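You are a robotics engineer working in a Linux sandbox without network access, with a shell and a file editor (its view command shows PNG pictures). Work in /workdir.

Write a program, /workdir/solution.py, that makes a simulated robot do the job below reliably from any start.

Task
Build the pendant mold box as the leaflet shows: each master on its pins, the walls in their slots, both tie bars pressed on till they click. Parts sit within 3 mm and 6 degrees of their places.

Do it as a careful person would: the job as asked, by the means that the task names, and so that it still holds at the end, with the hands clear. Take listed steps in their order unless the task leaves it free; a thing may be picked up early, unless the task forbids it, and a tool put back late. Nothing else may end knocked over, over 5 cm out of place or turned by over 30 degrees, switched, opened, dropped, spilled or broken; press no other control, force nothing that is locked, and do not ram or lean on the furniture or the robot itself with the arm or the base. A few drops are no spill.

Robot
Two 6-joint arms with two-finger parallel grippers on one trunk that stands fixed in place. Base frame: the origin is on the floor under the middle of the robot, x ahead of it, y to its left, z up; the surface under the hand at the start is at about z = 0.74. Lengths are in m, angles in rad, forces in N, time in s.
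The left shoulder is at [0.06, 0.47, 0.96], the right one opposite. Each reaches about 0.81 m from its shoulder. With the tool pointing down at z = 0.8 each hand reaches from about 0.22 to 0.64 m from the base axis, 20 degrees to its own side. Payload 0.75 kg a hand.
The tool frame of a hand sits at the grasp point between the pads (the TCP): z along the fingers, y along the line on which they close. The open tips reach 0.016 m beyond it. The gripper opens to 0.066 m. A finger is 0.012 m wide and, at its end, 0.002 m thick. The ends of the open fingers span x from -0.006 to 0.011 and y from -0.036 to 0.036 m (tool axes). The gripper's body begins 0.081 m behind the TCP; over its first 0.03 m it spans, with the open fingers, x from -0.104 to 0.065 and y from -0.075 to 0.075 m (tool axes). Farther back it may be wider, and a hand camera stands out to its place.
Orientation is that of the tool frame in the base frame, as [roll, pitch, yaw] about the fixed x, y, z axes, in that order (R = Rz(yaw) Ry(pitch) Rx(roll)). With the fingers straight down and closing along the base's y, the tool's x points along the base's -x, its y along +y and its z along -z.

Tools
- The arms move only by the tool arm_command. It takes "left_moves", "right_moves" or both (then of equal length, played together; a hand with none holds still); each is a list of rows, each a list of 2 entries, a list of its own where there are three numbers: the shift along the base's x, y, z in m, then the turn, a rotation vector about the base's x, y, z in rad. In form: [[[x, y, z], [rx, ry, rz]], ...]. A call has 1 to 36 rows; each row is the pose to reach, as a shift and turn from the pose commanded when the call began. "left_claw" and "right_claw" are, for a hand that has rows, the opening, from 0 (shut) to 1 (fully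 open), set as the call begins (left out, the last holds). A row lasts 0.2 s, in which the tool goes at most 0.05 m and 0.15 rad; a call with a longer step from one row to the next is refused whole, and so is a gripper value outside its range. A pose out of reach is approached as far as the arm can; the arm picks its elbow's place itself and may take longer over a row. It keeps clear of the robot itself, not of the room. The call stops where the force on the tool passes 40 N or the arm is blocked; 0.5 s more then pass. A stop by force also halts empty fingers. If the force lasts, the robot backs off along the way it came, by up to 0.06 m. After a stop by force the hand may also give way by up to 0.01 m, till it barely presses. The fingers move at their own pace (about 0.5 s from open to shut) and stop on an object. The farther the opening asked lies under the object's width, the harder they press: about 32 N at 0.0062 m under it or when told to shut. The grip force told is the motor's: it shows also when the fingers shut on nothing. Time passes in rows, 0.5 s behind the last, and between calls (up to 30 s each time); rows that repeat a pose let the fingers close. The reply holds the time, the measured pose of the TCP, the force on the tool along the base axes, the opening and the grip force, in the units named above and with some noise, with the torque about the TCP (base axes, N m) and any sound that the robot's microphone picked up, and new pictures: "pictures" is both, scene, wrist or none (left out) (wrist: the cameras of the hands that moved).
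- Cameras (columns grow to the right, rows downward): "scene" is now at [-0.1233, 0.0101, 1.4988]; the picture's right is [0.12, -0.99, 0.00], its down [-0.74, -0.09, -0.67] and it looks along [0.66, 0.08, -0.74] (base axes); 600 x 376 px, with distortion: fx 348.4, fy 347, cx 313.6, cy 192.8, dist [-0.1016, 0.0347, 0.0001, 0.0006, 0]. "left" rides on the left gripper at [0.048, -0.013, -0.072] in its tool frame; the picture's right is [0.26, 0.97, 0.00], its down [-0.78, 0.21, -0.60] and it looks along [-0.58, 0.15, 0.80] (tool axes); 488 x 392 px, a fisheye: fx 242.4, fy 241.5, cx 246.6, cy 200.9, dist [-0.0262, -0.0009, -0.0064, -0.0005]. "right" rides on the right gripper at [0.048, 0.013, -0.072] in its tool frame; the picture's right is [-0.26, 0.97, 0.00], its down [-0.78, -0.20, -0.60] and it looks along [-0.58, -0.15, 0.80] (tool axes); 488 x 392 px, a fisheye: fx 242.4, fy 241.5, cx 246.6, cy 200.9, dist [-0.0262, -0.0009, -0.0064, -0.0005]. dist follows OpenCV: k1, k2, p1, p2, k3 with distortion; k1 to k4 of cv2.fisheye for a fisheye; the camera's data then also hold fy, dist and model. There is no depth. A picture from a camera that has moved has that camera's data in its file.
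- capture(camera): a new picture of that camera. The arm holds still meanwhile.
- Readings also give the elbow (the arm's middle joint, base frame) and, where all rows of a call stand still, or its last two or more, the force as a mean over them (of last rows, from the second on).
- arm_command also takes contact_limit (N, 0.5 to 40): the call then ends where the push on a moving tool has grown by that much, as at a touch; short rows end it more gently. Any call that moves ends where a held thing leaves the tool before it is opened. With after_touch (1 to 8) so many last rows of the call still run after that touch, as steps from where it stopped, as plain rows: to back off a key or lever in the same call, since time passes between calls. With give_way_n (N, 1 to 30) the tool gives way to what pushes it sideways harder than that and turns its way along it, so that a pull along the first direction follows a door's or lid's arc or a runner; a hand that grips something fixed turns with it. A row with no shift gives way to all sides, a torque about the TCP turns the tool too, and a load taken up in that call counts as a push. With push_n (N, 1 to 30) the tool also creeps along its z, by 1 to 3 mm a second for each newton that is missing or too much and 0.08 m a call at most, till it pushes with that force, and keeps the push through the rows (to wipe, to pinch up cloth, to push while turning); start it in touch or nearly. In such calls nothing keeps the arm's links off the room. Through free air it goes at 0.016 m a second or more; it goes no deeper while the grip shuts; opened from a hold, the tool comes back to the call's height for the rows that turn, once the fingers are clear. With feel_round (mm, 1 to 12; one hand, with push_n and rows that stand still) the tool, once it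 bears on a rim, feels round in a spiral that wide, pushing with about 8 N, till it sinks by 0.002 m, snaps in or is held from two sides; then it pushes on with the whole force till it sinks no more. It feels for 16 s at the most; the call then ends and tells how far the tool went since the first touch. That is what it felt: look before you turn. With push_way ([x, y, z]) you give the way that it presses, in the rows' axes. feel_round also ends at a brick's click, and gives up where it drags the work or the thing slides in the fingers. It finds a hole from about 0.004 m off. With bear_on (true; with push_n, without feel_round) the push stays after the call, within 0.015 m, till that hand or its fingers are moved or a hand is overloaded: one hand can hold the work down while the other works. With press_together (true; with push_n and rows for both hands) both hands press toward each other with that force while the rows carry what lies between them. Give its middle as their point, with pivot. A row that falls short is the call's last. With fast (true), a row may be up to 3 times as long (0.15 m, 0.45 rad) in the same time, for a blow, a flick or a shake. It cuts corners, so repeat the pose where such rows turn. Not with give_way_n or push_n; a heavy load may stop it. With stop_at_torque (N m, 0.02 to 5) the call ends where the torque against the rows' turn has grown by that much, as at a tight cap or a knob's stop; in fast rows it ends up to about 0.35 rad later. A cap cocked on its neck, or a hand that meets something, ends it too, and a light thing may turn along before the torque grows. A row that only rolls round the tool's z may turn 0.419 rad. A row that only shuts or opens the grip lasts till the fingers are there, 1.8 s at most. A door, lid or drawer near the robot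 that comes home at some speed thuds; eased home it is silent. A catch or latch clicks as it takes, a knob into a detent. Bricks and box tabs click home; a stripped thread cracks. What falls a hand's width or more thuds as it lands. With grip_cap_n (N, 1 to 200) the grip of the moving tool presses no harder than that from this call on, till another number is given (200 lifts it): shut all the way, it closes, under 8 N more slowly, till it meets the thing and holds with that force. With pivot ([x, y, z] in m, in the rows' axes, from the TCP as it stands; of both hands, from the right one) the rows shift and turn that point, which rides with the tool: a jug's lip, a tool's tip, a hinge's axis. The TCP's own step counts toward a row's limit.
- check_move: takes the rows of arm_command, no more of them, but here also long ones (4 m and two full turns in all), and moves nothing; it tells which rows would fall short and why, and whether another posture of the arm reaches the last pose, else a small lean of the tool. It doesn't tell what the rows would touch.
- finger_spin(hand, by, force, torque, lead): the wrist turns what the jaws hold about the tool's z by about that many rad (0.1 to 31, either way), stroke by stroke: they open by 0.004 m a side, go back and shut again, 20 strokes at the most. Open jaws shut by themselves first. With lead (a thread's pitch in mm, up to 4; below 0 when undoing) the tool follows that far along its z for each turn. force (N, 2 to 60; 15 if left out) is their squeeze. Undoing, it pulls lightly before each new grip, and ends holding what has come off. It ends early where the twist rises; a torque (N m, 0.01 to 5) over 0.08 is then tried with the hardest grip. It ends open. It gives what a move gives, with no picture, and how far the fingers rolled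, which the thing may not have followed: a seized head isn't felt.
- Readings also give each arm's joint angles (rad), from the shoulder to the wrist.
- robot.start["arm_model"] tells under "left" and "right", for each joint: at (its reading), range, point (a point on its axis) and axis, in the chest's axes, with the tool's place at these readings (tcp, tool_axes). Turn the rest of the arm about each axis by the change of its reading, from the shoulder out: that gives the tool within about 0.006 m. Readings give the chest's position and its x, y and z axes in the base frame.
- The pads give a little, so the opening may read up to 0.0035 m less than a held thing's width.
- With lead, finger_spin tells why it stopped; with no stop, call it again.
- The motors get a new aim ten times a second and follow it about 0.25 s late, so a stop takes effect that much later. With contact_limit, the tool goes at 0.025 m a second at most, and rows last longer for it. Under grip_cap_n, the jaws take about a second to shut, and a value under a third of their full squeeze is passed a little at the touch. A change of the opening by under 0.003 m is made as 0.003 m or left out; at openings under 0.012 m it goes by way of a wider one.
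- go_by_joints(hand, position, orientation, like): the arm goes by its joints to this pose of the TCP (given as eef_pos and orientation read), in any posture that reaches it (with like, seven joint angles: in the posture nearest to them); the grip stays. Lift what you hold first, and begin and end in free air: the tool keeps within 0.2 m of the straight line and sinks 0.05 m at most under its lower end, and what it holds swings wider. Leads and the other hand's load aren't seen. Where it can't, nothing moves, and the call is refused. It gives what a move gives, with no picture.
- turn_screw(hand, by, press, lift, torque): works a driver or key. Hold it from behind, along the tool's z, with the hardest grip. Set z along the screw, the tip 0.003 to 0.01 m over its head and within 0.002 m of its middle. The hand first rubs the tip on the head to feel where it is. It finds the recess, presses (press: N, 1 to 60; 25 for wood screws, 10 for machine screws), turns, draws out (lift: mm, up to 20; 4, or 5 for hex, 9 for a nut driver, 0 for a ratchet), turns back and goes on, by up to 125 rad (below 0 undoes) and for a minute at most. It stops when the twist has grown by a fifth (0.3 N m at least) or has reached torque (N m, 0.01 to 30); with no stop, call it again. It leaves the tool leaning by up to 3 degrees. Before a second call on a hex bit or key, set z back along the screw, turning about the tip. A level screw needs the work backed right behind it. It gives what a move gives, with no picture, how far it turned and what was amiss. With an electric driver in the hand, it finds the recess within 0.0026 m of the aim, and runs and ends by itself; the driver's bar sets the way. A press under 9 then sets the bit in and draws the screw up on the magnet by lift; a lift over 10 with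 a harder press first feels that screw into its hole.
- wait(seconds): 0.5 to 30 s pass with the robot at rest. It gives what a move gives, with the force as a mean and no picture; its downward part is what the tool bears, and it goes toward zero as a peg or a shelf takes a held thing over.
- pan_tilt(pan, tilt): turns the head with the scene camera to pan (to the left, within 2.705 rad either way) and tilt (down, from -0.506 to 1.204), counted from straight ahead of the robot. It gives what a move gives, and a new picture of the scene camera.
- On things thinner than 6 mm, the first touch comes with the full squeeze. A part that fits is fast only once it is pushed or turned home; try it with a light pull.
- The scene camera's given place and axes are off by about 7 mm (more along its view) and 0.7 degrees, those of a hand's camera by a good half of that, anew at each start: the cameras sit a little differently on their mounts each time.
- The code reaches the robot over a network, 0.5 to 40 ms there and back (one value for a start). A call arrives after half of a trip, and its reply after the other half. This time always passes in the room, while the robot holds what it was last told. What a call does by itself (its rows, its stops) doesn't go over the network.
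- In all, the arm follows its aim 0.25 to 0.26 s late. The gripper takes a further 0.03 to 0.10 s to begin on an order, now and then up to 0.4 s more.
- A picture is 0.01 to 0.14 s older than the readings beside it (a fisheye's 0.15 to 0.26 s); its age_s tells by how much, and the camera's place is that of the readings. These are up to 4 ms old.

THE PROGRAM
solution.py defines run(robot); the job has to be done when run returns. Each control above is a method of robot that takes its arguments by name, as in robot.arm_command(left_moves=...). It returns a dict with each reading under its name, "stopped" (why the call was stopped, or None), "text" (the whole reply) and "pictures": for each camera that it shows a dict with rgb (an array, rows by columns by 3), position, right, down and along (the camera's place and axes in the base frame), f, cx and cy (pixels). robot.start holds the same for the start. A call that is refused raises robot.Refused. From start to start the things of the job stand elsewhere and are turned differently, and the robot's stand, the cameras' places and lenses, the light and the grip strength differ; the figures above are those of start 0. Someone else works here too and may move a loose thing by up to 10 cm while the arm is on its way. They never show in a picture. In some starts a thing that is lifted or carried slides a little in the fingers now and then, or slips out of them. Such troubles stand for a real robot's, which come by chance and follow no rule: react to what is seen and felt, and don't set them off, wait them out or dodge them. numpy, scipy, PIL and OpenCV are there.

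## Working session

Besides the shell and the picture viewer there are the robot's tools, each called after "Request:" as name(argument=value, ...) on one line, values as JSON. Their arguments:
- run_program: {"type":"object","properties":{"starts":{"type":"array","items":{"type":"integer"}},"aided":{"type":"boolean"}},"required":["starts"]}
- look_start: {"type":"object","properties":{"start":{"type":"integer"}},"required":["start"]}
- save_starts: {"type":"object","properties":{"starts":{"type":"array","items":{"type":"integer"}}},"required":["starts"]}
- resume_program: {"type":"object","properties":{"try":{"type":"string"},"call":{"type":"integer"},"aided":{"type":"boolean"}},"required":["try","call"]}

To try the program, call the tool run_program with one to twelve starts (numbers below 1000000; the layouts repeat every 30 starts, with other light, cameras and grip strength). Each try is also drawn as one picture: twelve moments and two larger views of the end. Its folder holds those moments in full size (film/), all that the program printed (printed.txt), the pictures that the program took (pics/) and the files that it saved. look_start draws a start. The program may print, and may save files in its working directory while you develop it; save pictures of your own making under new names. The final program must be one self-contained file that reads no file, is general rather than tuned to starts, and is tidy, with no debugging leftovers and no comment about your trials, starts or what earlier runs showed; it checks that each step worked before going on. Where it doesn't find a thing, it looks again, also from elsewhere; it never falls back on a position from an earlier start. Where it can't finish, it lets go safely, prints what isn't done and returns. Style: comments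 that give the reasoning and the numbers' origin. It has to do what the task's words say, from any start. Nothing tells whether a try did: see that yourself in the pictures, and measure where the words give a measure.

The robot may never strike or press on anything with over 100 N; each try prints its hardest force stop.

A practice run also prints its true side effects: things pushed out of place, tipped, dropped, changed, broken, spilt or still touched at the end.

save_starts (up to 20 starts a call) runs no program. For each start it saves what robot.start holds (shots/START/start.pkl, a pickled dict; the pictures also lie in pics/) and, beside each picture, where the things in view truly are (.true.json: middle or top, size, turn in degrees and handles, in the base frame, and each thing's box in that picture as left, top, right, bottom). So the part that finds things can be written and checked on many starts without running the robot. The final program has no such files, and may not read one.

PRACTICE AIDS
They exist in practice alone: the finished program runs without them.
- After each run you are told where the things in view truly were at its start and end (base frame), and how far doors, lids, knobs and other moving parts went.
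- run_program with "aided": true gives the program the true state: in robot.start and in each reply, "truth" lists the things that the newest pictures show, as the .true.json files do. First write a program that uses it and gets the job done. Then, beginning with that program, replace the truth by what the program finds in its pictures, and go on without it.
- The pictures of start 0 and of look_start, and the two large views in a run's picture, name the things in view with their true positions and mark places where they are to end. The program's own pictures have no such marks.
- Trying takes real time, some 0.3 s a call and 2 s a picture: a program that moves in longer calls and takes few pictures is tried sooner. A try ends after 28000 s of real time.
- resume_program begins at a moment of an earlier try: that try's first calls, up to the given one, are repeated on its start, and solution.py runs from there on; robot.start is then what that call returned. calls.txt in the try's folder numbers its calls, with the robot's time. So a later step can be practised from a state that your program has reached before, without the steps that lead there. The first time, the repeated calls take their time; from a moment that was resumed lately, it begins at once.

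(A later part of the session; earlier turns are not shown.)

```bash
cd /workdir; ls; wc -l src/*.py; cat build.sh
```

```text
build.sh
dev
lay.py
pics
runs
shots
sol.py
solution.py
src
start0
v
  119 src/0_head.py
  124 src/1_models.py
  158 src/1b_parts.py
  250 src/2_vision.py
  222 src/3_arm.py
  235 src/4_map.py
  308 src/5_plan.py
  321 src/6_job.py
 1737 total
#!/bin/sh
cd /workdir; cat src/[0-9]*.py > sol.py; cat sol.py "$@" > solution.py
```

```bash
cd /workdir; cat src/0_head.py src/1_models.py src/1b_parts.py
```

```text
"""Builds the pendant mold box: four masters, two long walls, two short walls, two tie bars.

The arms' readings are off by millimetres and degrees while the fits leave half a
millimetre, so every part is set by sight: a hand camera sees the held part and the
base in one picture, edge models give both poses, and the arm closes the difference.
Lengths are in metres, angles in radians; a pose is a 4 x 4 matrix.
"""
import itertools
import re

import cv2
import numpy as np
from scipy import fft
from scipy.ndimage import gaussian_filter1d
from scipy.spatial import ConvexHull
from scipy.spatial.transform import Rotation

MM = 1e-3
DEG = np.pi / 180
TABLE = 0.74
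HANDS = ("left", "right")


class Trouble(Exception):
    """A step did not work out; the caller looks again and retries."""


# ---------------------------------------------------------------- poses

def pose(rot=None, pos=(0, 0, 0)):
    T = np.eye(4)
    if rot is not None:
        T[:3, :3] = rot
    T[:3, 3] = pos
    return T


def shift(x=0.0, y=0.0, z=0.0):
    return pose(pos=(x, y, z))


def turn(axis, angle):
    """Rotation about the x, y or z axis (0, 1, 2)."""
    T = np.eye(4)
    i, j = (axis + 1) % 3, (axis + 2) % 3
    T[i, i] = T[j, j] = np.cos(angle)
    T[j, i] = np.sin(angle)
    T[i, j] = -T[j, i]
    return T


def flat(x, y, z, yaw):
    return shift(x, y, z) @ turn(2, yaw)


def inv(T):
    return pose(T[:3, :3].T, -T[:3, :3].T @ T[:3, 3])


def apply(T, points):
    return np.asarray(points) @ T[:3, :3].T + T[:3, 3]


def from_vector(v):
    return pose(Rotation.from_rotvec(v[3:]).as_matrix(), v[:3])


def to_vector(T):
    return np.r_[T[:3, 3], Rotation.from_matrix(T[:3, :3]).as_rotvec()]


def change(A, B):
    """Shift and turn from pose A to pose B, along the outer frame's axes."""
    return np.r_[B[:3, 3] - A[:3, 3], to_vector(B @ inv(A))[3:]]


def nudged(T, v):
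    return pose(from_vector(v)[:3, :3] @ T[:3, :3], T[:3, 3] + v[:3])


def yaw_of(T):
    return np.arctan2(T[1, 0], T[0, 0])


def wrap(angle):
    return (angle + np.pi) % (2 * np.pi) - np.pi


def norm(v):
    return np.linalg.norm(v, axis=-1)


def unit(v):
    return v / (norm(v)[..., None] + 1e-12)


def spread(mm, deg):
    """Information matrix of a pose known to so many mm and degrees along each axis."""
    sigma = np.r_[np.broadcast_to(mm, 3) * MM, np.broadcast_to(deg, 3) * DEG]
    return np.diag(sigma ** -2.0)


def grid(*axes):
    return np.stack(np.meshgrid(*axes, indexing="ij"), -1).reshape(-1, len(axes))


def span(half, step):
    n = int(round(half / step))
    return np.arange(-n, n + 1) * step


DOWN = turn(1, np.pi)  # fingers straight down, closing along y


def hand_pose(x, y, z, heading, pitch=0.0, roll=0.0):
    """Fingers down; the hand camera looks toward the heading, and a negative pitch swings the fingers that way."""
    return flat(x, y, z, heading) @ DOWN @ turn(1, pitch) @ turn(0, roll)


# ---------------------------------------------------------------- shapes

UP = np.array([0.0, 0.0, 1.0])
ANY, DARK, LINE, BLUE = range(4)  # kinds of edge: any change of colour, darker inside, a drawn line, bluer inside


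class Edges:
    """Points on a model's edges, each with its direction, outward direction, kind and weight.

    A point shows only from the side that its face looks to.
    """

    def __init__(self, point, along, out, face=UP, kind=ANY, weight=1.0):
        self.point = np.asarray(point, float)
        self.along, self.out, self.face = (np.broadcast_to(v, self.point.shape) for v in (along, out, face))
        self.kind, self.weight = (np.broadcast_to(v, len(self.point)) for v in (kind, weight))

    def fields(self):
        return self.point, self.along, self.out, self.face, self.kind, self.weight

    def __len__(self):
        return len(self.point)

    def __getitem__(self, which):
        return Edges(*(v[which] for v in self.fields()))

    def moved(self, T):
        turned = (v @ T[:3, :3].T for v in (self.along, self.out, self.face))
        return Edges(apply(T, self.point), *turned, self.kind, self.weight)


def join(edges):
    return Edges(*(np.concatenate(v) for v in zip(*(e.fields() for e in edges))))


def segment(a, b, out, face=UP, kind=ANY, weight=1.0, step=1.5 * MM, skip=1.0 * MM):
    """A straight edge, without its very ends."""
    a, b = np.asarray(a, float), np.asarray(b, float)
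    length = norm(b - a)
    t = np.linspace(skip, length - skip, max(2, int(length / step)))
    return Edges(a + t[:, None] * unit(b - a), unit(b - a), out, face, kind, weight)


def contour(outline, z, kind=ANY, weight=1.0, step=1.2 * MM, foot=False):
    """A closed level curve (counter-clockwise), without its corners; a foot shows only from outside."""
    ring = np.vstack([outline, outline[:1]])
    arc = np.r_[0, np.cumsum(norm(np.diff(ring, axis=0)))]
    t = np.linspace(0, arc[-1], max(12, int(arc[-1] / step)), endpoint=False)

    def at(s):
        return np.stack([np.interp(s % arc[-1], arc, ring[:, k]) for k in (0, 1)] + [np.full(len(s), z)], 1)

    ahead, behind = unit(at(t + 0.7 * MM) - at(t)), unit(at(t) - at(t - 0.7 * MM))
    along = unit(ahead + behind)
    out = np.cross(along, UP)
    return Edges(at(t), along, out, out if foot else UP, kind, weight)[(ahead * behind).sum(1) > 0.85]


def circle(x, y, radius, n=48):
    t = np.linspace(0, 2 * np.pi, n, endpoint=False)
    return np.c_[x + radius * np.cos(t), y + radius * np.sin(t)]


def rectangle(half_x, half_y):
    return np.array([[-1, -1], [1, -1], [1, 1], [-1, 1]]) * [half_x, half_y]


def grown(outline, by, pixel=0.05 * MM):
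    """The outline moved outward by so much."""
    half = int((np.abs(outline).max() + 3 * MM) / pixel)
    image = np.ones((2 * half, 2 * half), np.uint8)
    cv2.fillPoly(image, [np.round((outline / pixel + half) * 16).astype(np.int32)], 0, shift=4)
    near = cv2.distanceTransform(image, cv2.DIST_L2, cv2.DIST_MASK_PRECISE) <= by / pixel
    ring = cv2.findContours(near.astype(np.uint8), cv2.RETR_EXTERNAL, cv2.CHAIN_APPROX_NONE)[0][0][::-1, 0]
    return (gaussian_filter1d(ring.astype(float), 4, axis=0, mode="wrap")[::4] - half) * pixel


class Solid:
    """The convex hull of some points."""

    def __init__(self, points):
        self.points = np.asarray(points, float)
        self.planes = np.unique(ConvexHull(self.points).equations.round(6), axis=0)

    def distance(self, X):
        """Signed distance of points from the surface (too small off the corners)."""
        return (X @ self.planes[:, :3].T + self.planes[:, 3]).max(-1)

    def hides(self, eye, X, margin):
        """Which of the points lie behind the solid, grown by margin."""
        outside = self.planes[:, :3] @ eye + self.planes[:, 3] - margin
        closing = (eye - X) @ self.planes[:, :3].T
        t = outside / np.where(np.abs(closing) < 1e-9, 1e-9, closing)
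        enter, leave = np.where(closing >= 0, t, 0).max(1), np.where(closing < 0, t, 1).min(1)
        return enter < np.minimum(leave, 1)


def prism(outline, bottom, top):
    outline = cv2.approxPolyDP(cv2.convexHull(np.float32(outline)), 0.3 * MM, True)[:, 0]
    return Solid(np.vstack([np.c_[outline, np.full(len(outline), z)] for z in (bottom, top)]))


def heart_outline():
    """The usual heart curve, 38 mm wide, tip toward -y."""
    t = np.linspace(2 * np.pi, 0, 120, endpoint=False)
    y = 13 * np.cos(t) - 5 * np.cos(2 * t) - 2 * np.cos(3 * t) - np.cos(4 * t)
    return np.c_[16 * np.sin(t) ** 3, y - (y.max() + y.min()) / 2] * 38 / 32 * MM


def flower_outline(hub=10.0, petal=7.9):
    """Six round petals, two of them on the x axis."""
    t = np.linspace(0, 2 * np.pi, 120, endpoint=False)
    a = (t + np.pi / 6) % (np.pi / 3) - np.pi / 6
    r = hub * np.cos(a) + np.sqrt(petal ** 2 - (hub * np.sin(a)) ** 2)
    return np.c_[r * np.cos(t), r * np.sin(t)] * MM


def teardrop_outline(radius=14.5, length=40.0):
    """A circle and its tangents to the tip, which points toward +y."""
    a = np.arccos(radius / (length - radius))
    t = np.linspace(np.pi / 2 + a, 2.5 * np.pi - a, 60)
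    return np.vstack([np.c_[radius * np.cos(t), radius * np.sin(t) + radius - length / 2], [0, length / 2]]) * MM


# ---------------------------------------------------------------- the things of the job
# Outer sizes are the parts' own; the finer measures come from close pictures. Each model has its
# origin under its middle; the base has it on top of its plate.

PLATE = 16 * MM
POST_TOP, PEG_TOP, PIN_TOP = 44.3 * MM, 56 * MM, 7 * MM
CORNERS = ((1, 1), (-1, 1), (-1, -1), (1, -1))


class Model:
    """What a kind of thing looks like: edges to fit, convex solids, hue (degrees) and like-looking turns.

    Its origin rests at the height `rest`; the finder goes by its edges that lie `level` above that.
    """

    def __init__(self, name, outline, height, edges, hue=None, turns=1, rest=TABLE, level=None, solids=None):
        self.name, self.outline, self.height, self.edges, self.hue = name, outline, height, edges, hue
        self.turns = np.arange(turns) * 2 * np.pi / turns
        self.rest, self.level = rest, height if level is None else level
        self.solids = solids or [prism(outline, 0, height)]
        self.radius = norm(outline).max()


def pierced(name, outline, height, holes, bore, hue, turns):
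    """A flat part with two holes, which are its clearest marks."""
    edges = [contour(outline, height), contour(outline, 0, weight=0.3, foot=True)]
    edges += [contour(circle(x * MM, y * MM, bore / 2), height, DARK, 1.5, 0.8 * MM) for x, y in holes]
    model = Model(name, outline, height, join(edges), hue, turns)
    model.holes = np.array(holes) * MM
    return model


def uprights(half_x, half_y, bottom, top, weight):
    """The four upright edges of a box; each shows if one of its faces does."""
    return join([segment((sx * half_x, sy * half_y, bottom), (sx * half_x, sy * half_y, top), unit(np.array(
        [sx, sy, 0.0])), face, weight=weight, step=3 * MM) for sx, sy in CORNERS for face in ((sx, 0, 0), (0, sy, 0))])


def wall(name, length):
    """Its short ends have more points for their length: they alone tell where it is lengthwise."""
    x, y, height = length / 2, 2.5 * MM, 45 * MM
    edges = [uprights(x, y, 0, height, 1.0)]
    for s in (1, -1):
        edges += [segment((-x, s * y, height), (x, s * y, height), (0, s, 0), step=3 * MM),
                  segment((-x, s * y, 0), (x, s * y, 0), (0, s, 0), (0, s, 0), weight=0.5, step=4 * MM),
                  segment((s * x, -y, height), (s * x, y, height), (s, 0, 0), weight=1.5, step=0.6 * MM)]
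    return Model(name, rectangle(x, y), height, join(edges), 203, 2)


def close_up(model):
    """The edges to go by when the part is in the hand.

    From so near, the bevels of long edges pass for distance, so ends and holes count most. Behind
    a wall's ends come the posts, which have like edges but are not blue.
    """
    point, along, out, face, kind, weight = model.edges.fields()
    if model in MASTERS:
        return model.edges
    telling = (np.abs(along[:, 1]) > 0.9) | (kind == DARK)
    return Edges(point, along, out, face, BLUE if model in WALLS else kind, weight * np.where(telling, 1, 0.2))


def leaflet_model(half=0.21, back=0.145, height=0.265, depth=0.193):
    """A board that leans back on a prop; its origin is the middle of its foot."""
    corners = np.array([(-half, 0, 0), (half, 0, 0), (half, back, height), (-half, back, height)])
    face = unit(np.array([0, -height, back]))
    edges = [segment(a, b, np.cross(unit(b - a), face), face, step=8 * MM)
             for a, b in zip(corners, np.roll(corners, -1, 0))]
    wedge = Solid(np.vstack([corners, corners[:2] + (0, depth, 0)]))
    return Model("leaflet", rectangle(half, depth / 2) + (0, depth / 2), height, join(edges), level=0, solids=[wedge])


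HEART = pierced("heart master", heart_outline(), 11 * MM, [(-8, 7.1), (8, 7.1)], 4 * MM, 350, 1)
FLOWER = pierced("flower master", flower_outline(), 11 * MM, [(-11, 0), (11, 0)], 4 * MM, 50, 2)
TEARDROP = pierced("teardrop master", teardrop_outline(), 11 * MM, [(0, 8.1), (0, -11)], 4 * MM, 278, 1)
DISC = pierced("disc master", circle(0, 0, 17 * MM), 11 * MM, [(0, -7), (0, 7)], 4 * MM, 143, 2)
BAR = pierced("tie bar", rectangle(68 * MM, 11 * MM), 14 * MM, [(-58, 0), (58, 0)], 8 * MM, 30, 2)
LONG_WALL, SHORT_WALL = wall("long wall", 142 * MM), wall("short wall", 102 * MM)
MASTERS, WALLS = (FLOWER, HEART, DISC, TEARDROP), (LONG_WALL, SHORT_WALL)
LEAFLET = leaflet_model()
# Wood on wood shows badly, so the rack is seen by the walls that stand in it.
RACK = Model("rack", rectangle(40 * MM, 95 * MM), 19 * MM, HEART.edges[:0], level=53 * MM)
RACK_SEATS = [(model, shift(0, y * MM, 8 * MM)) for model, y in zip(WALLS * 2, (-75, -25, 25, 75))]
# The robot's own platform overhangs the table's near edge.
PLATFORM_EDGE, PLATFORM_TOP = 0.175, 0.833
PLATFORM = (prism(rectangle(0.3, 0.6), TABLE, PLATFORM_TOP), shift(x=PLATFORM_EDGE - 0.3))

# The places on the base, in the leaflet's order.
PLACES = [(model, flat(x * MM, y * MM, z * MM, yaw * DEG)) for model, x, y, z, yaw in (
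    (FLOWER, 33, 24, 0, 0), (HEART, -33, 23, 0, 0), (DISC, 33, -24, 0, 0), (TEARDROP, -33, -23, 0, 0),
    (LONG_WALL, 0, 55, 0, 0), (LONG_WALL, 0, -55, 0, 0), (SHORT_WALL, 75, 0, 0, 90), (SHORT_WALL, -75, 0, 0, 90),
    (BAR, 78, 0, 45, 90), (BAR, -78, 0, 45, 90))]
POSTS = [shift(sx * 75 * MM, sy * 55 * MM) for sx, sy in CORNERS]


def base_model():
    """A dark plate with the masters' outlines drawn on it, and four slotted posts with a peg each."""
    edges = [contour(grown(model.outline, 1.3 * MM), 0, LINE).moved(place) for model, place in PLACES[:4]]
    edges.append(contour(rectangle(94.3 * MM, 74.3 * MM), 0, step=2.5 * MM))
    a, b = 9.45 * MM, 3.2 * MM  # a post's top and its slots, as the bevels make them look
    top = np.array([(a, a), (-a, a), (-a, b), (-b, b), (-b, -b), (-a, -b), (-a, -a), (-b, -a), (-b, -b), (b, -b),
                    (b, -a), (a, -a)])
    solids = [prism(rectangle(95 * MM, 75 * MM), -PLATE, 0)]
    for post, (sx, sy) in zip(POSTS, CORNERS):
        edges.append(contour((top * (sx, sy))[::sx * sy], POST_TOP, weight=0.5).moved(post))
        edges.append(uprights(10 * MM, 10 * MM, 3 * MM, POST_TOP, 0.25).moved(post))
        solids.append(prism(rectangle(10 * MM, 10 * MM) + post[:2, 3], 0, POST_TOP))
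        solids.append(prism(circle(sx * 78 * MM, sy * 58 * MM, 4 * MM, 8), POST_TOP, PEG_TOP))
    return Model("base", rectangle(95 * MM, 75 * MM), PEG_TOP, join(edges), rest=TABLE + PLATE, level=0,
                 solids=solids)


BASE = base_model()


# ---------------------------------------------------------------- the hand

TIP = 16 * MM  # the fingertips lie so far beyond the TCP
PAD_X = 2 * MM  # the middle of the tips along the tool's x


def nominal_mount(hand):
    """The hand camera in the tool frame, as the data sheet has it."""
    s = 1 if hand == "left" else -1
    along, right = unit(np.array([-0.5763, s * 0.153, 0.8028])), np.array([s * 0.2568, 0.9664, 0])
    down = unit(np.cross(along, right))
    return pose(np.c_[np.cross(down, along), down, along], [0.048, -s * 0.013, -0.0723])


def finger_edges(gap):
    """Outline edges of the open fingers (mm, y outward from the tip), measured by stereo over their travel."""
    t = np.linspace(50, -50, 14) * DEG
    arc = np.c_[15.7 + 10.1 * np.cos(t), np.full(14, 26.5), -49.5 + 10.1 * np.sin(t)] * MM
    one = join([Edges(arc, np.c_[-np.sin(t), 0 * t, np.cos(t)], (0, 1, 0), kind=DARK)] + [
        segment(np.array(a) * MM, np.array(b) * MM, out, kind=DARK, step=2 * MM, skip=2 * MM) for a, b, out in (
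            ((7, 0, 16.1), (-2.8, 0, 16.1), (0, -1, 0)), ((-4.5, 0.45, 11.3), (-24.7, 6.05, -44.6), (0, -1, 0)),
            ((7.5, 3.3, 13.5), (15.7, 20.8, -27.2), (1, 0, 0)))]).moved(shift(y=gap / 2))
    return join([one, one.moved(MIRROR)])


def finger_solids():
    """Convex pieces of the finger on the +y side, when shut: blade, bump and carrier."""
    blade = [(7, 0, 16), (-3, 0, 16), (7, 2.3, 16), (-3, 2.3, 16), (18, 5, -38), (18, 25.4, -38),
             (-29, 7, -57), (-20, 26.5, -57), (18, 7, -57), (18, 26.5, -57)]
    bump = [(x, y, z) for x, z in circle(15.7, -49.5, 10.1, 12) for y in (5.5, 26.5)]
    carrier = [(x, y, z) for x in (-34, 18) for y in (6, 30) for z in (-57, -72)]
    return [Solid(np.array(points) * MM) for points in (blade, bump, carrier)]


FINGER = finger_solids()
MIRROR = np.diag([1.0, -1, 1, 1])


def fingers(T, gap):
    """Both fingers of a tool at T, as (solid, pose) pairs."""
    return [(solid, T @ side @ shift(y=gap / 2)) for side in (np.eye(4), MIRROR) for solid in FINGER]
```

```bash
cd /workdir; cat src/2_vision.py src/3_arm.py
```

```text
# ---------------------------------------------------------------- pictures and edge fitting

class Picture:
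    """One picture with its lens; points are given in the camera's frame."""

    def __init__(self, data):
        self.rgb = np.ascontiguousarray(data["rgb"][..., :3])
        self.smooth = cv2.GaussianBlur(self.rgb.astype(np.float32), (0, 0), 0.6)
        self.focal = np.array([data["f"], data.get("fy", data["f"])])
        self.centre = np.array([data["cx"], data["cy"]])
        self.dist = np.asarray(data["dist"], float)
        self.fisheye = data["model"] == "fisheye"
        u, _, v = np.linalg.svd(np.c_[data["right"], data["down"], data["along"]])
        self.pose = pose(u @ v, data["position"])
        self.blocked = np.zeros(self.rgb.shape[:2], np.uint8)
        if self.fisheye:  # the image circle ends about 60 degrees off the axis
            rows, cols = np.indices(self.blocked.shape)
            off = np.hypot(cols - self.centre[0], rows - self.centre[1]) / self.focal[0]
            self.blocked[off > 0.99] = 1
        self.blocked[:3] = self.blocked[-3:] = self.blocked[:, :3] = self.blocked[:, -3:] = 1
        self._tensor = None

    def project(self, X):
        k = self.dist
        if self.fisheye:
            r = np.hypot(X[..., 0], X[..., 1]) + 1e-12
            theta = np.minimum(np.arctan2(r, X[..., 2]), 1.4)
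            t2 = theta * theta
            m = X[..., :2] * (theta * (1 + t2 * (k[0] + t2 * (k[1] + t2 * (k[2] + t2 * k[3])))) / r)[..., None]
        else:
            m = X[..., :2] / np.maximum(X[..., 2:], 1e-3)
            r2 = np.minimum((m * m).sum(-1, keepdims=True), 2.0)
            m = m * (1 + r2 * (k[0] + r2 * (k[1] + r2 * k[4])))
        return m * self.focal + self.centre

    def free(self, uv):
        col = np.clip(np.round(uv[..., 0]), 0, self.blocked.shape[1] - 1).astype(int)
        row = np.clip(np.round(uv[..., 1]), 0, self.blocked.shape[0] - 1).astype(int)
        return self.blocked[row, col] == 0

    def tensor(self):
        """Colour structure tensor (xx, xy, yy), which gives the edge strength in any direction."""
        if self._tensor is None:
            soft = cv2.GaussianBlur(self.smooth, (0, 0), 0.8)
            gx, gy = (cv2.Sobel(soft, cv2.CV_32F, a, 1 - a) / 8 for a in (1, 0))
            self._tensor = np.dstack([(gx * gx).sum(2), (gx * gy).sum(2), (gy * gy).sum(2)])
        return self._tensor


def sample(image, uv):
    """Bilinear look-up at uv (rows x columns x 2)."""
    return cv2.remap(image, uv.astype(np.float32), None, cv2.INTER_LINEAR, borderMode=cv2.BORDER_REPLICATE)


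def hidden(X, screens, margin):
    """Which points (camera frame) lie behind one of the screens, given as (solid, pose) pairs."""
    result = np.zeros(len(X), bool)
    for solid, T in screens:
        back = inv(T)
        result |= solid.hides(back[:3, 3], apply(back, X), margin)
    return result


def visible_edges(picture, T, edges, solids, screens):
    """The edges of a model at T that neither its own solids (with poses in its frame) nor the screens hide."""
    X = apply(T, edges.point)
    keep = picture.free(picture.project(X)) & ((unit(X) * (edges.face @ T[:3, :3].T)).sum(1) < -0.04)
    edges, X = edges[keep], X[keep]
    return edges[~hidden(X, [(solid, T @ S) for solid, S in solids], -0.6 * MM) & ~hidden(X, screens, 1.2 * MM)]


def project_edges(picture, T, edges):
    """Places of the edge points in the picture, outward normals there, and pixels per metre along them."""
    X = apply(T, edges.point)
    uv = picture.project(X)
    along = unit(picture.project(X + 1e-4 * edges.along @ T[:3, :3].T) - uv)
    normal = np.c_[-along[:, 1], along[:, 0]]
    gain = ((picture.project(X + 1e-4 * edges.out @ T[:3, :3].T) - uv) * normal).sum(1) * 1e4
    return uv, normal * np.where(gain < 0, -1, 1)[:, None], np.abs(gain)


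def measure_edges(picture, uv, normal, gain, kind, reach):
    """Looks along each normal for its edge or drawn line; gives offsets in pixels and which were found."""
    # The filter for a drawn line (2 mm wide) follows its size in the picture.
    step = np.where(kind == LINE, np.clip(gain * 0.3 * MM, 0.45, 1.0), 0.5)
    half = int(reach / 0.45) + 7
    s = step[:, None] * np.arange(-half, half + 1)
    profile = sample(picture.smooth, uv[:, None] + normal[:, None] * s[..., None])
    slope = gaussian_filter1d(profile, 1.2, axis=1, order=1) * 2
    rise = slope.sum(2) / np.sqrt(3)
    vivid = gaussian_filter1d(profile.mean(2) + 0.5 * np.ptp(profile, axis=2), 1.3, axis=1)
    flanks = np.roll(vivid, 5, 1), np.roll(vivid, -5, 1)
    line = np.where(vivid > np.maximum(*flanks) + 3, vivid - (flanks[0] + flanks[1]) / 2, 0) / 2
    response = np.choose(kind[:, None], [norm(slope), rise, line, slope[..., 0] - slope[..., 2]])
    before, after = np.roll(response, 1, 1), np.roll(response, -1, 1)
    peak = (response >= before) & (response > after) & (response > 4.5) & (np.abs(s) <= reach)
    # A clear edge near the expected place beats a stronger one farther off.
    merit = np.where(peak, np.sqrt(np.clip(response, 0, 60)) * np.exp(-(s / reach) ** 2), 0)
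    at = np.arange(len(uv)), merit.argmax(1)
    fine = 0.5 * (before[at] - after[at]) / (before[at] - 2 * response[at] + after[at] - 1e-9)
    return s[at] + step * np.clip(fine, -1, 1), peak[at]


class Fit:
    """A fitted pose (camera from model), its information matrix and the share of edge points that agree."""

    def __init__(self, T, info, count, share):
        self.T, self.info, self.count, self.share = T, info, count, share


def fit_edges(picture, T, visible, prior, reaches=(5, 3, 2, 1.5), prior_pose=None):
    """Robust Gauss-Newton fit of a pose; visible(T) gives the edges to use, prior is about prior_pose."""
    prior_pose = T if prior_pose is None else prior_pose
    info, count, share = np.zeros((6, 6)), 0, 0.0
    for reach in reaches:
        edges = visible(T)
        if len(edges) < 8:
            return Fit(T, np.zeros((6, 6)), 0, 0.0)
        uv, normal, gain = project_edges(picture, T, edges)
        offset, found = measure_edges(picture, uv, normal, gain, edges.kind, reach)
        target = uv + normal * offset[:, None]
        scale = max(0.35, reach / 5)
        # Bright faces swell by about a quarter pixel; that is solved for too, or it would pass for nearness.
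        swell = np.array([1.0, -1.0, 0.0, 1.0])[edges.kind]
        for _ in range(4):
            X = apply(T, edges.point)
            uv = picture.project(X)
            J = np.stack([((picture.project(X + 1e-5 * T[:3, k]) - uv) * normal).sum(1) * 1e5 for k in range(3)], 1)
            J = np.c_[J, np.cross(edges.point, J)]
            error = ((target - uv) * normal).sum(1)
            # Neighbouring points err together, so each counts as if it were good to 0.6 pixels only.
            weight = found * edges.weight / (1 + (error / scale) ** 2) / 0.6 ** 2
            pull = weight * swell / (weight @ swell ** 2 + 0.25 ** -2)
            weighted = J * weight[:, None] - np.outer(pull, (weight * swell) @ J)
            info = J.T @ weighted
            T = T @ from_vector(np.linalg.solve(
                info + prior, weighted.T @ error - prior @ to_vector(inv(prior_pose) @ T)))
        good = found & (np.abs(error) < 0.8)
        count, share = int(good.sum()), float(np.average(good, weights=edges.weight))
    return Fit(T, info, count, share)


def search_edges(picture, T, edges, trials):
    """Scores trial offsets (x, y, z, yaw in the model's frame) by the edge strength under the model."""
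    scores = []
    for part in np.array_split(trials, len(trials) // 1500 + 1):
        c, s = np.cos(part[:, 3:]), np.sin(part[:, 3:])

        def placed(P):
            X = np.stack([c * P[:, 0] - s * P[:, 1], s * P[:, 0] + c * P[:, 1], P[:, 2] + 0 * c], -1)
            return picture.project(apply(T, X + part[:, None, :3]))

        uv = placed(edges.point)
        d = unit(placed(edges.point + 1e-4 * edges.along) - uv)
        t = sample(picture.tensor(), uv)
        across = t[..., 0] * d[..., 1] ** 2 - 2 * t[..., 1] * d[..., 0] * d[..., 1] + t[..., 2] * d[..., 0] ** 2
        strength = np.sqrt(np.maximum(across, 0)) - np.sqrt(np.maximum(t[..., 0] + t[..., 2] - across, 0))
        # Capped, so that many agreeing points count for more than a few strong ones.
        strength = np.where(picture.free(uv), np.clip(strength / 14, -0.3, 1), 0.2)
        scores.append(np.average(strength, axis=1, weights=edges.weight))
    return np.concatenate(scores)


def sweep(picture, T, edges, cover):
    """The three best poses near T on a grid 1.5 pixels fine that takes in 2.5 standard deviations."""
    edges = edges[::len(edges) // 130 + 1]
    eye, radius = inv(T)[:3, 3], norm(edges.point[:, :2]).max()
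    distance = norm(eye - edges.point.mean(0))
    ray = unit(eye - edges.point.mean(0))
    step = 1.5 * distance / picture.focal[0]
    # A change of height is tried along the line of sight, where it only changes the size.
    mix = np.array([[1, 0, ray[0], 0], [0, 1, ray[1], 0], [0, 0, ray[2], 0], [0, 0, 0, 1]])
    back = np.linalg.pinv(mix) @ np.eye(6)[[0, 1, 2, 5]]
    halves = 2.5 * np.sqrt(np.diag(back @ cover @ back.T))
    steps = step * np.array([1, 1, distance / radius, 1 / radius])
    steps *= max(np.prod(2 * halves / steps + 1) / 20000, 1) ** 0.25
    trials = grid(*map(span, halves, steps))
    scores = search_edges(picture, T, edges, trials @ mix.T)
    for _ in range(3):
        best = trials[scores.argmax()]
        yield T @ flat(*mix @ best)
        scores[(np.abs(trials - best) / steps).max(1) < 1.5] = -1


def locate(picture, T, cover, edges, solids, screens, start=None):
    """Fits a shape that is expected at T with this covariance; if it isn't right there, sweeps for it."""
    def visible(at):
        return visible_edges(picture, at, edges, solids, screens)

    prior = np.linalg.inv(cover)
    fit = fit_edges(picture, T if start is None else start, visible, prior, prior_pose=T)
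    if fit.share < 0.88 and len(visible(T)) >= 8:
        for guess in sweep(picture, T, visible(T), cover):
            fit = max(fit, fit_edges(picture, guess, visible, prior, (3, 2, 1.5, 1.5), T), key=lambda f: f.share)
            if not 0.45 < fit.share < 0.88:  # settled, or nothing like it
                break
    return fit


def model_error(picture, T, model):
    """Covariance of what even a good fit is off by, from shadows, glare and bevels: a part of a pixel."""
    distance = norm(T[:3, 3])
    pixel, ray = distance / picture.focal[0], T[:3, :3].T @ T[:3, 3] / distance
    cover = np.diag([0.1 * MM + 0.15 * pixel] * 3 + [0.1 * DEG + 0.4 * pixel / model.radius] * 3) ** 2
    cover[:3, :3] += np.outer(ray, ray) * (0.25 * distance * pixel / model.radius) ** 2
    return cover


def hue_fits(picture, T, model, screens):
    """Whether a part at T shows its hue. Glare turns level tops almost white, and then they can't tell."""
    ring = contour(model.outline, 0, step=4 * MM).point * 0.8
    X = apply(T, ring + (0, 0, model.height - 3 * MM if model in WALLS else model.height))
    uv = picture.project(X[~hidden(X, screens, 2 * MM)])
    uv = uv[picture.free(uv)]
    if len(uv) < 5:
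        return True
    hue, saturation, _ = cv2.cvtColor(sample(picture.smooth, uv[None]), cv2.COLOR_RGB2HSV)[0].T
    return np.mean((np.abs(wrap((hue - model.hue) * DEG)) < 40 * DEG) | (saturation < 0.22)) > 0.7


def likely_poses(picture, camera, edges, height, yaws, centre, half, count, pixel=2 * MM):
    """Where level edges at this height match best: rows of x, y, yaw, in a box round centre.

    The picture is laid flat at that height. An edge is written as its strength times
    exp(2i * direction), so that one correlation for each yaw scores every place.
    """
    xs, ys = (c + span(h, pixel) for c, h in zip(centre, half))
    X = apply(inv(camera), np.c_[grid(xs, ys), np.full(len(xs) * len(ys), height)]).reshape(len(xs), len(ys), 3)
    uv = picture.project(X)
    soft = cv2.GaussianBlur(sample(picture.smooth, uv), (0, 0), 0.8)
    gx, gy = np.gradient(soft, axis=(0, 1))
    field = ((gx + 1j * gy) ** 2).sum(2)
    strength = np.sqrt(np.abs(field)) + 1e-6
    field = np.complex64(field / strength ** 2 * np.minimum(strength / 12, 1) * picture.free(uv))
    shape = [fft.next_fast_len(n + int(norm(edges.point[:, :2]).max() / pixel)) for n in field.shape]
    spectrum = fft.fft2(field, shape)
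    best, best_yaw = np.zeros(field.shape, np.float32), np.zeros(field.shape)
    for yaw in yaws:
        turned = edges.moved(turn(2, yaw))
        template = np.zeros(shape, np.complex64)
        np.add.at(template, tuple(np.round(turned.point[:, :2] / pixel).astype(int).T),
                  (turned.along[:, 1] - 1j * turned.along[:, 0]) ** 2 / len(edges))
        score = fft.ifft2(spectrum * fft.fft2(template).conj()).real[:len(xs), :len(ys)]
        best_yaw[score > best] = yaw
        best = np.maximum(best, score)
    i, j = np.nonzero((best == cv2.dilate(best, np.ones((11, 11)))) & (best > 0.25))
    order = np.argsort(-best[i, j])[:count]
    return np.c_[xs[i], ys[j], best_yaw[i, j]][order]


# ---------------------------------------------------------------- arm kinematics and motion
# Link sizes are those of robot.start["arm_model"]: the upper arm goes 0.3 m up and 0.06 m ahead,
# the forearm is 0.3 m long, and the TCP lies 0.2 m from the wrist.

SHOULDER = {"left": np.array([0.06, 0.47, 0.96]), "right": np.array([0.06, -0.47, 0.96])}
UPPER, CRANK, FORE, WRIST = np.hypot(0.3, 0.06), np.arctan2(0.06, 0.3), 0.3, 0.2
OPENING = 0.066
CRUISE = 1.07  # height of the wrist at which the tips and a held wall clear the finished box by 2 cm


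def forward(hand, q):
    return (shift(*SHOULDER[hand]) @ turn(2, q[0]) @ turn(1, q[1]) @ shift(0.06, 0, 0.3) @ turn(1, q[2])
            @ shift(z=FORE) @ turn(2, q[3]) @ turn(1, q[4]) @ turn(2, q[5]) @ shift(z=WRIST))


def inverse(hand, T):
    """Joint angles (elbow up) for one pose or an array of them; beyond reach the elbow comes out straight."""
    R = T[..., :3, :3]
    w = T[..., :3, 3] - WRIST * R[..., 2] - SHOULDER[hand]
    bend = np.arccos(np.clip((norm(w) ** 2 - UPPER ** 2 - FORE ** 2) / (2 * UPPER * FORE), -1, 1))
    swing = np.arctan2(w[..., 1], w[..., 0])
    slope = np.arctan2(norm(w[..., :2]), w[..., 2]) + np.arctan2(UPPER * np.sin(bend), FORE + UPPER * np.cos(bend))
    y = np.stack([-np.sin(swing), np.cos(swing), 0 * swing], -1)
    z = np.stack([np.cos(swing) * np.sin(slope), np.sin(swing) * np.sin(slope), np.cos(slope)], -1)
    W = np.stack([np.cross(y, z), y, z], -2) @ R
    return np.stack([swing, slope - bend - CRANK, bend + CRANK, np.arctan2(W[..., 1, 2], W[..., 0, 2]),
                     np.arccos(np.clip(W[..., 2, 2], -1, 1)), np.arctan2(W[..., 2, 1], -W[..., 2, 0])], -1)


def jacobian(hand, q):
    return np.array([change(forward(hand, q), forward(hand, q + 1e-5 * v)) * 1e5 for v in np.eye(6)]).T


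def slack(q):
    """How far (rad) a posture stays from the stretched arm and from the joints' ends."""
    return np.min([q[..., 2] - 0.42, 2 * (1.22 - q[..., 1]), 2.98 - np.abs(q[..., 5]), q[..., 4] - 0.3,
                   2.15 - q[..., 4], 1.5 - np.abs(q[..., 3])], axis=0)


def raised(tools):
    tools = np.array(tools)
    tools[..., 2, 3] = CRUISE + WRIST * tools[..., 2, 2]
    return tools


class Head:
    """The scene camera; its offset is a small move in its own frame."""

    name, held = "scene", None

    def __init__(self, offset, slots):
        self.offset, self.slots, self.pose = offset, slots, np.eye(4)

    def camera(self):
        return self.pose @ from_vector(self.offset)


class Arm:
    """Moves one arm to true poses, in spite of its soft joints.

    A joint comes to rest short of its command by its friction band, and the whole arm sags. Bands
    and sag are learnt from every free move and added to the next command. A move ends with the
    command in the middle of the bands, where the joints neither creep nor push.
    """

    # Joint steps below these (0.25 mm at the tool) are left out: the motors don't follow them.
    LEAST = np.array([0.5, 0.5, 0.7, 1.2, 1.2, 2.0]) * 1e-3
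    STIFFNESS = np.array([160, 240, 240, 40, 90, 30])  # N m / rad, from how the read torques grow in a push
    SCATTER = np.array([1.0, 1.0, 1.5, 4, 4, 3]) * 1e-3  # of one arrival, in m and rad

    def __init__(self, robot, name, offset, slots):
        self.robot, self.name = robot, name
        self.offset, self.slots = offset, slots  # true less read joint angles; the Map keeps them up to date
        self.mount, self.glances = nominal_mount(name), []
        self.held, self.q, self.travel, self.sounds, self.failures = None, None, 0.0, [], []
        self.sag, self.band = np.zeros(6), np.array([4.2, 10.5, 5.8, 2, 3, 5.4]) * 1e-3
        self.doubt = np.diag(np.r_[[6] * 3, [15] * 3, 0.3 * self.band / 1e-3] * 1e-3) ** 2
        self.read(robot.start)
        self.command = pose(DOWN[:3, :3], self.aim(self.q)[:3, 3])  # the hands start out pointing down

    def read(self, reply):
        R = Rotation.from_euler("xyz", reply[self.name + "_orientation"]).as_matrix()
        self.reading = pose(R, reply[self.name + "_eef_pos"])
        q = inverse(self.name, self.reading)
        self.travel += 0 if self.q is None else norm(q - self.q)
        self.q, self.gap = q, reply[self.name + "_finger_gap"]
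        self.force = np.array(reply[self.name + "_wrist_force"])

    def tool(self):
        return forward(self.name, self.q + self.offset)

    def camera(self):
        return self.tool() @ self.mount

    def above(self, T):
        """The pose at cruising height, drawn toward the shoulder if it would be out of reach there."""
        T = raised(T)
        while inverse(self.name, T)[2] < 0.42:
            T = shift(*3 * MM * unit(SHOULDER[self.name][:2] - (T[:2, 3] - WRIST * T[:2, 2]))) @ T
        return T

    def calibrate(self, data):
        """Finds how the camera sits on the hand from the open fingers; a mean of pictures blurs the rest away."""
        self.glances.append(data["rgb"].astype(np.float32))
        picture, nominal = Picture(dict(data, rgb=np.mean(self.glances, 0))), nominal_mount(self.name)
        edges = finger_edges(self.gap).moved(inv(nominal))
        edges = edges[picture.free(picture.project(edges.point))]
        trials = grid(span(6 * MM, MM), span(6 * MM, MM), span(15 * MM, 1.5 * MM), [0])
        start = flat(*trials[search_edges(picture, np.eye(4), edges[::2], trials).argmax()])
        fit = fit_edges(picture, start, lambda T: edges, spread([2.2, 2.2, 4.6], 0.4), prior_pose=np.eye(4))
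        if fit.share > 0.5:
            self.mount = nominal @ inv(fit.T)

    def aim(self, q):
        """The command that holds these joint readings against gravity."""
        weight = np.array([0, 0.028 * norm(forward(self.name, q)[:2, 3] - SHOULDER[self.name][:2]),
                           0.04 * np.sin(q[1] + q[2]) - 0.03, 0, 0, 0])
        return nudged(forward(self.name, q - weight), -self.sag)

    def send(self, commands, **options):
        """Plays commanded poses, a call for each 30 rows; tells whether they all ran."""
        rows = []
        for A, B in zip([self.command] + commands, commands):
            step = change(A, B)
            count = 1 + int(max(norm(step[:3]) / 0.045, norm(step[3:]) / 0.14))  # the limits of one row
            rows += [nudged(A, step * (k + 1) / count) for k in range(count)]
        for first in range(0, len(rows), 30):
            part = rows[first:first + 30]
            moves = [change(self.command, T).reshape(2, 3).tolist() for T in part]
            reply = self.robot.arm_command(**{self.name + "_moves": moves}, **options)
            self.read(reply)
            self.sounds += re.findall(r"\b(snap|click|pop)", " ".join(re.findall("heard: .*", reply["text"])))
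            if reply["stopped"] or "as far as the arm can" in reply["text"]:
                self.command = self.reading  # the robot has done the same
                self.doubt[:6, :6] += np.diag(3 * self.SCATTER) ** 2
                return False
            self.command = part[-1]
        return True

    def path(self, start, end, step):
        """Joint angles on the way, slow at both ends.

        The wrist goes straight, so it stays within reach, and the hand turns about the upright the
        way round that its last joint allows, so that what it holds stays level.
        """
        A, B = (forward(self.name, q) @ shift(z=-WRIST) for q in (start, end))
        yaw = end[0] - start[0] - end[5] + start[5]
        rest = change(A, pose((turn(2, -yaw) @ B)[:3, :3], B[:3, 3]))
        count = int(np.ceil(1.25 * max(norm(rest[:3]) / step, abs(yaw + rest[5]) / 0.1, norm(rest[3:]) / 0.07, 0.1)))
        t = np.arange(1, count + 1) / count
        wrists = [nudged(nudged(A, s * rest), np.r_[0, 0, 0, 0, 0, s * yaw]) for s in t - np.sin(2 * np.pi * t) / 25]
        return list(inverse(self.name, np.array(wrists) @ shift(z=WRIST)))

    def follow(self, targets, step=0.03, free=True, start=None, **options):
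        """Goes through true tool poses. With free, nothing is touched and the arrival teaches the friction."""
        ends = [inverse(self.name, T) for T in targets]
        if slack(np.array(ends)).min() < -0.06:
            raise Trouble("a pose is out of the %s arm's reach" % self.name)
        start = self.q if start is None else inverse(self.name, start) - self.offset
        ends = [q - self.offset for q in ends]
        mark, way, commands = start, np.zeros(6), []
        for q in sum((self.path(a, b, step) for a, b in zip([start] + ends, ends)), []):
            moved = np.abs(q - mark) > self.LEAST
            way, mark = np.where(moved, np.sign(q - mark), way), np.where(moved, q, mark)
            commands.append(self.aim(q + self.band * way))
        done = self.send(commands + [commands[-1]] * 2 + [self.aim(ends[-1])] * free, **options)
        self.doubt[:6, :6] += np.diag(2 * self.SCATTER) ** 2 * min(norm(ends[-1] - start) + 0.02, 1)
        if done and free:
            self.learn(ends[-1], way)
        return done

    def learn(self, q, way):
        """One Kalman step on the sag and the bands, from how the arrival missed."""
        wanted, J = forward(self.name, q), jacobian(self.name, q)
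        H, idle = np.c_[np.eye(6), -J * way], J * self.band * (way == 0)
        gain = self.doubt @ H.T @ np.linalg.inv(H @ self.doubt @ H.T + np.diag(self.SCATTER ** 2) + idle @ idle.T)
        step = gain @ change(wanted, self.reading)
        self.sag, self.band = self.sag + step[:6], np.clip(self.band + step[6:], 0, 0.03)
        self.doubt -= gain @ H @ self.doubt

    def miss(self, target):
        """Distance from a pose, with turns counted at 50 mm."""
        error = change(self.tool(), target)
        return np.hypot(norm(error[:3]), 0.05 * norm(error[3:]))

    def move(self, *targets, step=0.03, within=4 * MM, **options):
        """A free move, touched up till it ends close enough."""
        for _ in range(4):
            if not self.follow(targets, step, **options):
                raise Trouble("the %s arm was stopped on its way" % self.name)
            if self.miss(targets[-1]) < within:
                break
            targets = targets[-1:]

    def clicked(self):
        """Whether the last sound was that of a catch taking, not of one letting go."""
        return bool(self.sounds) and self.sounds[-1] != "pop"

    def press(self, most):
        """Pushes down harder and harder till it clicks, then eases off.

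        A command straight below would push sideways as well, so each joint gets the lead that the
        missing force asks of it.
        """
        q, lead, J = self.q, np.zeros(6), jacobian(self.name, self.q)[:3]
        for _ in range(9):
            missing = np.clip((0, 0, most + 3) - self.force, -6, 6) * (0.5, 0.5, 1)
            lead -= missing @ J / self.STIFFNESS
            if not self.send([self.aim(q + lead)] * 3) or self.clicked() or self.force[2] > most:
                break
            trace("press", self)
            if (forward(self.name, q)[:3, 3] - self.reading[:3, 3]) @ UP > 9 * MM:
                break  # the tips have slid off
        self.send([self.aim(self.q)] * 2)

    def claw(self, gap):
        return {self.name + "_claw": float(np.clip(gap / OPENING, 0, 1))}

    def grip(self, gap):
        self.send([self.command] * 4, **self.claw(gap))
```

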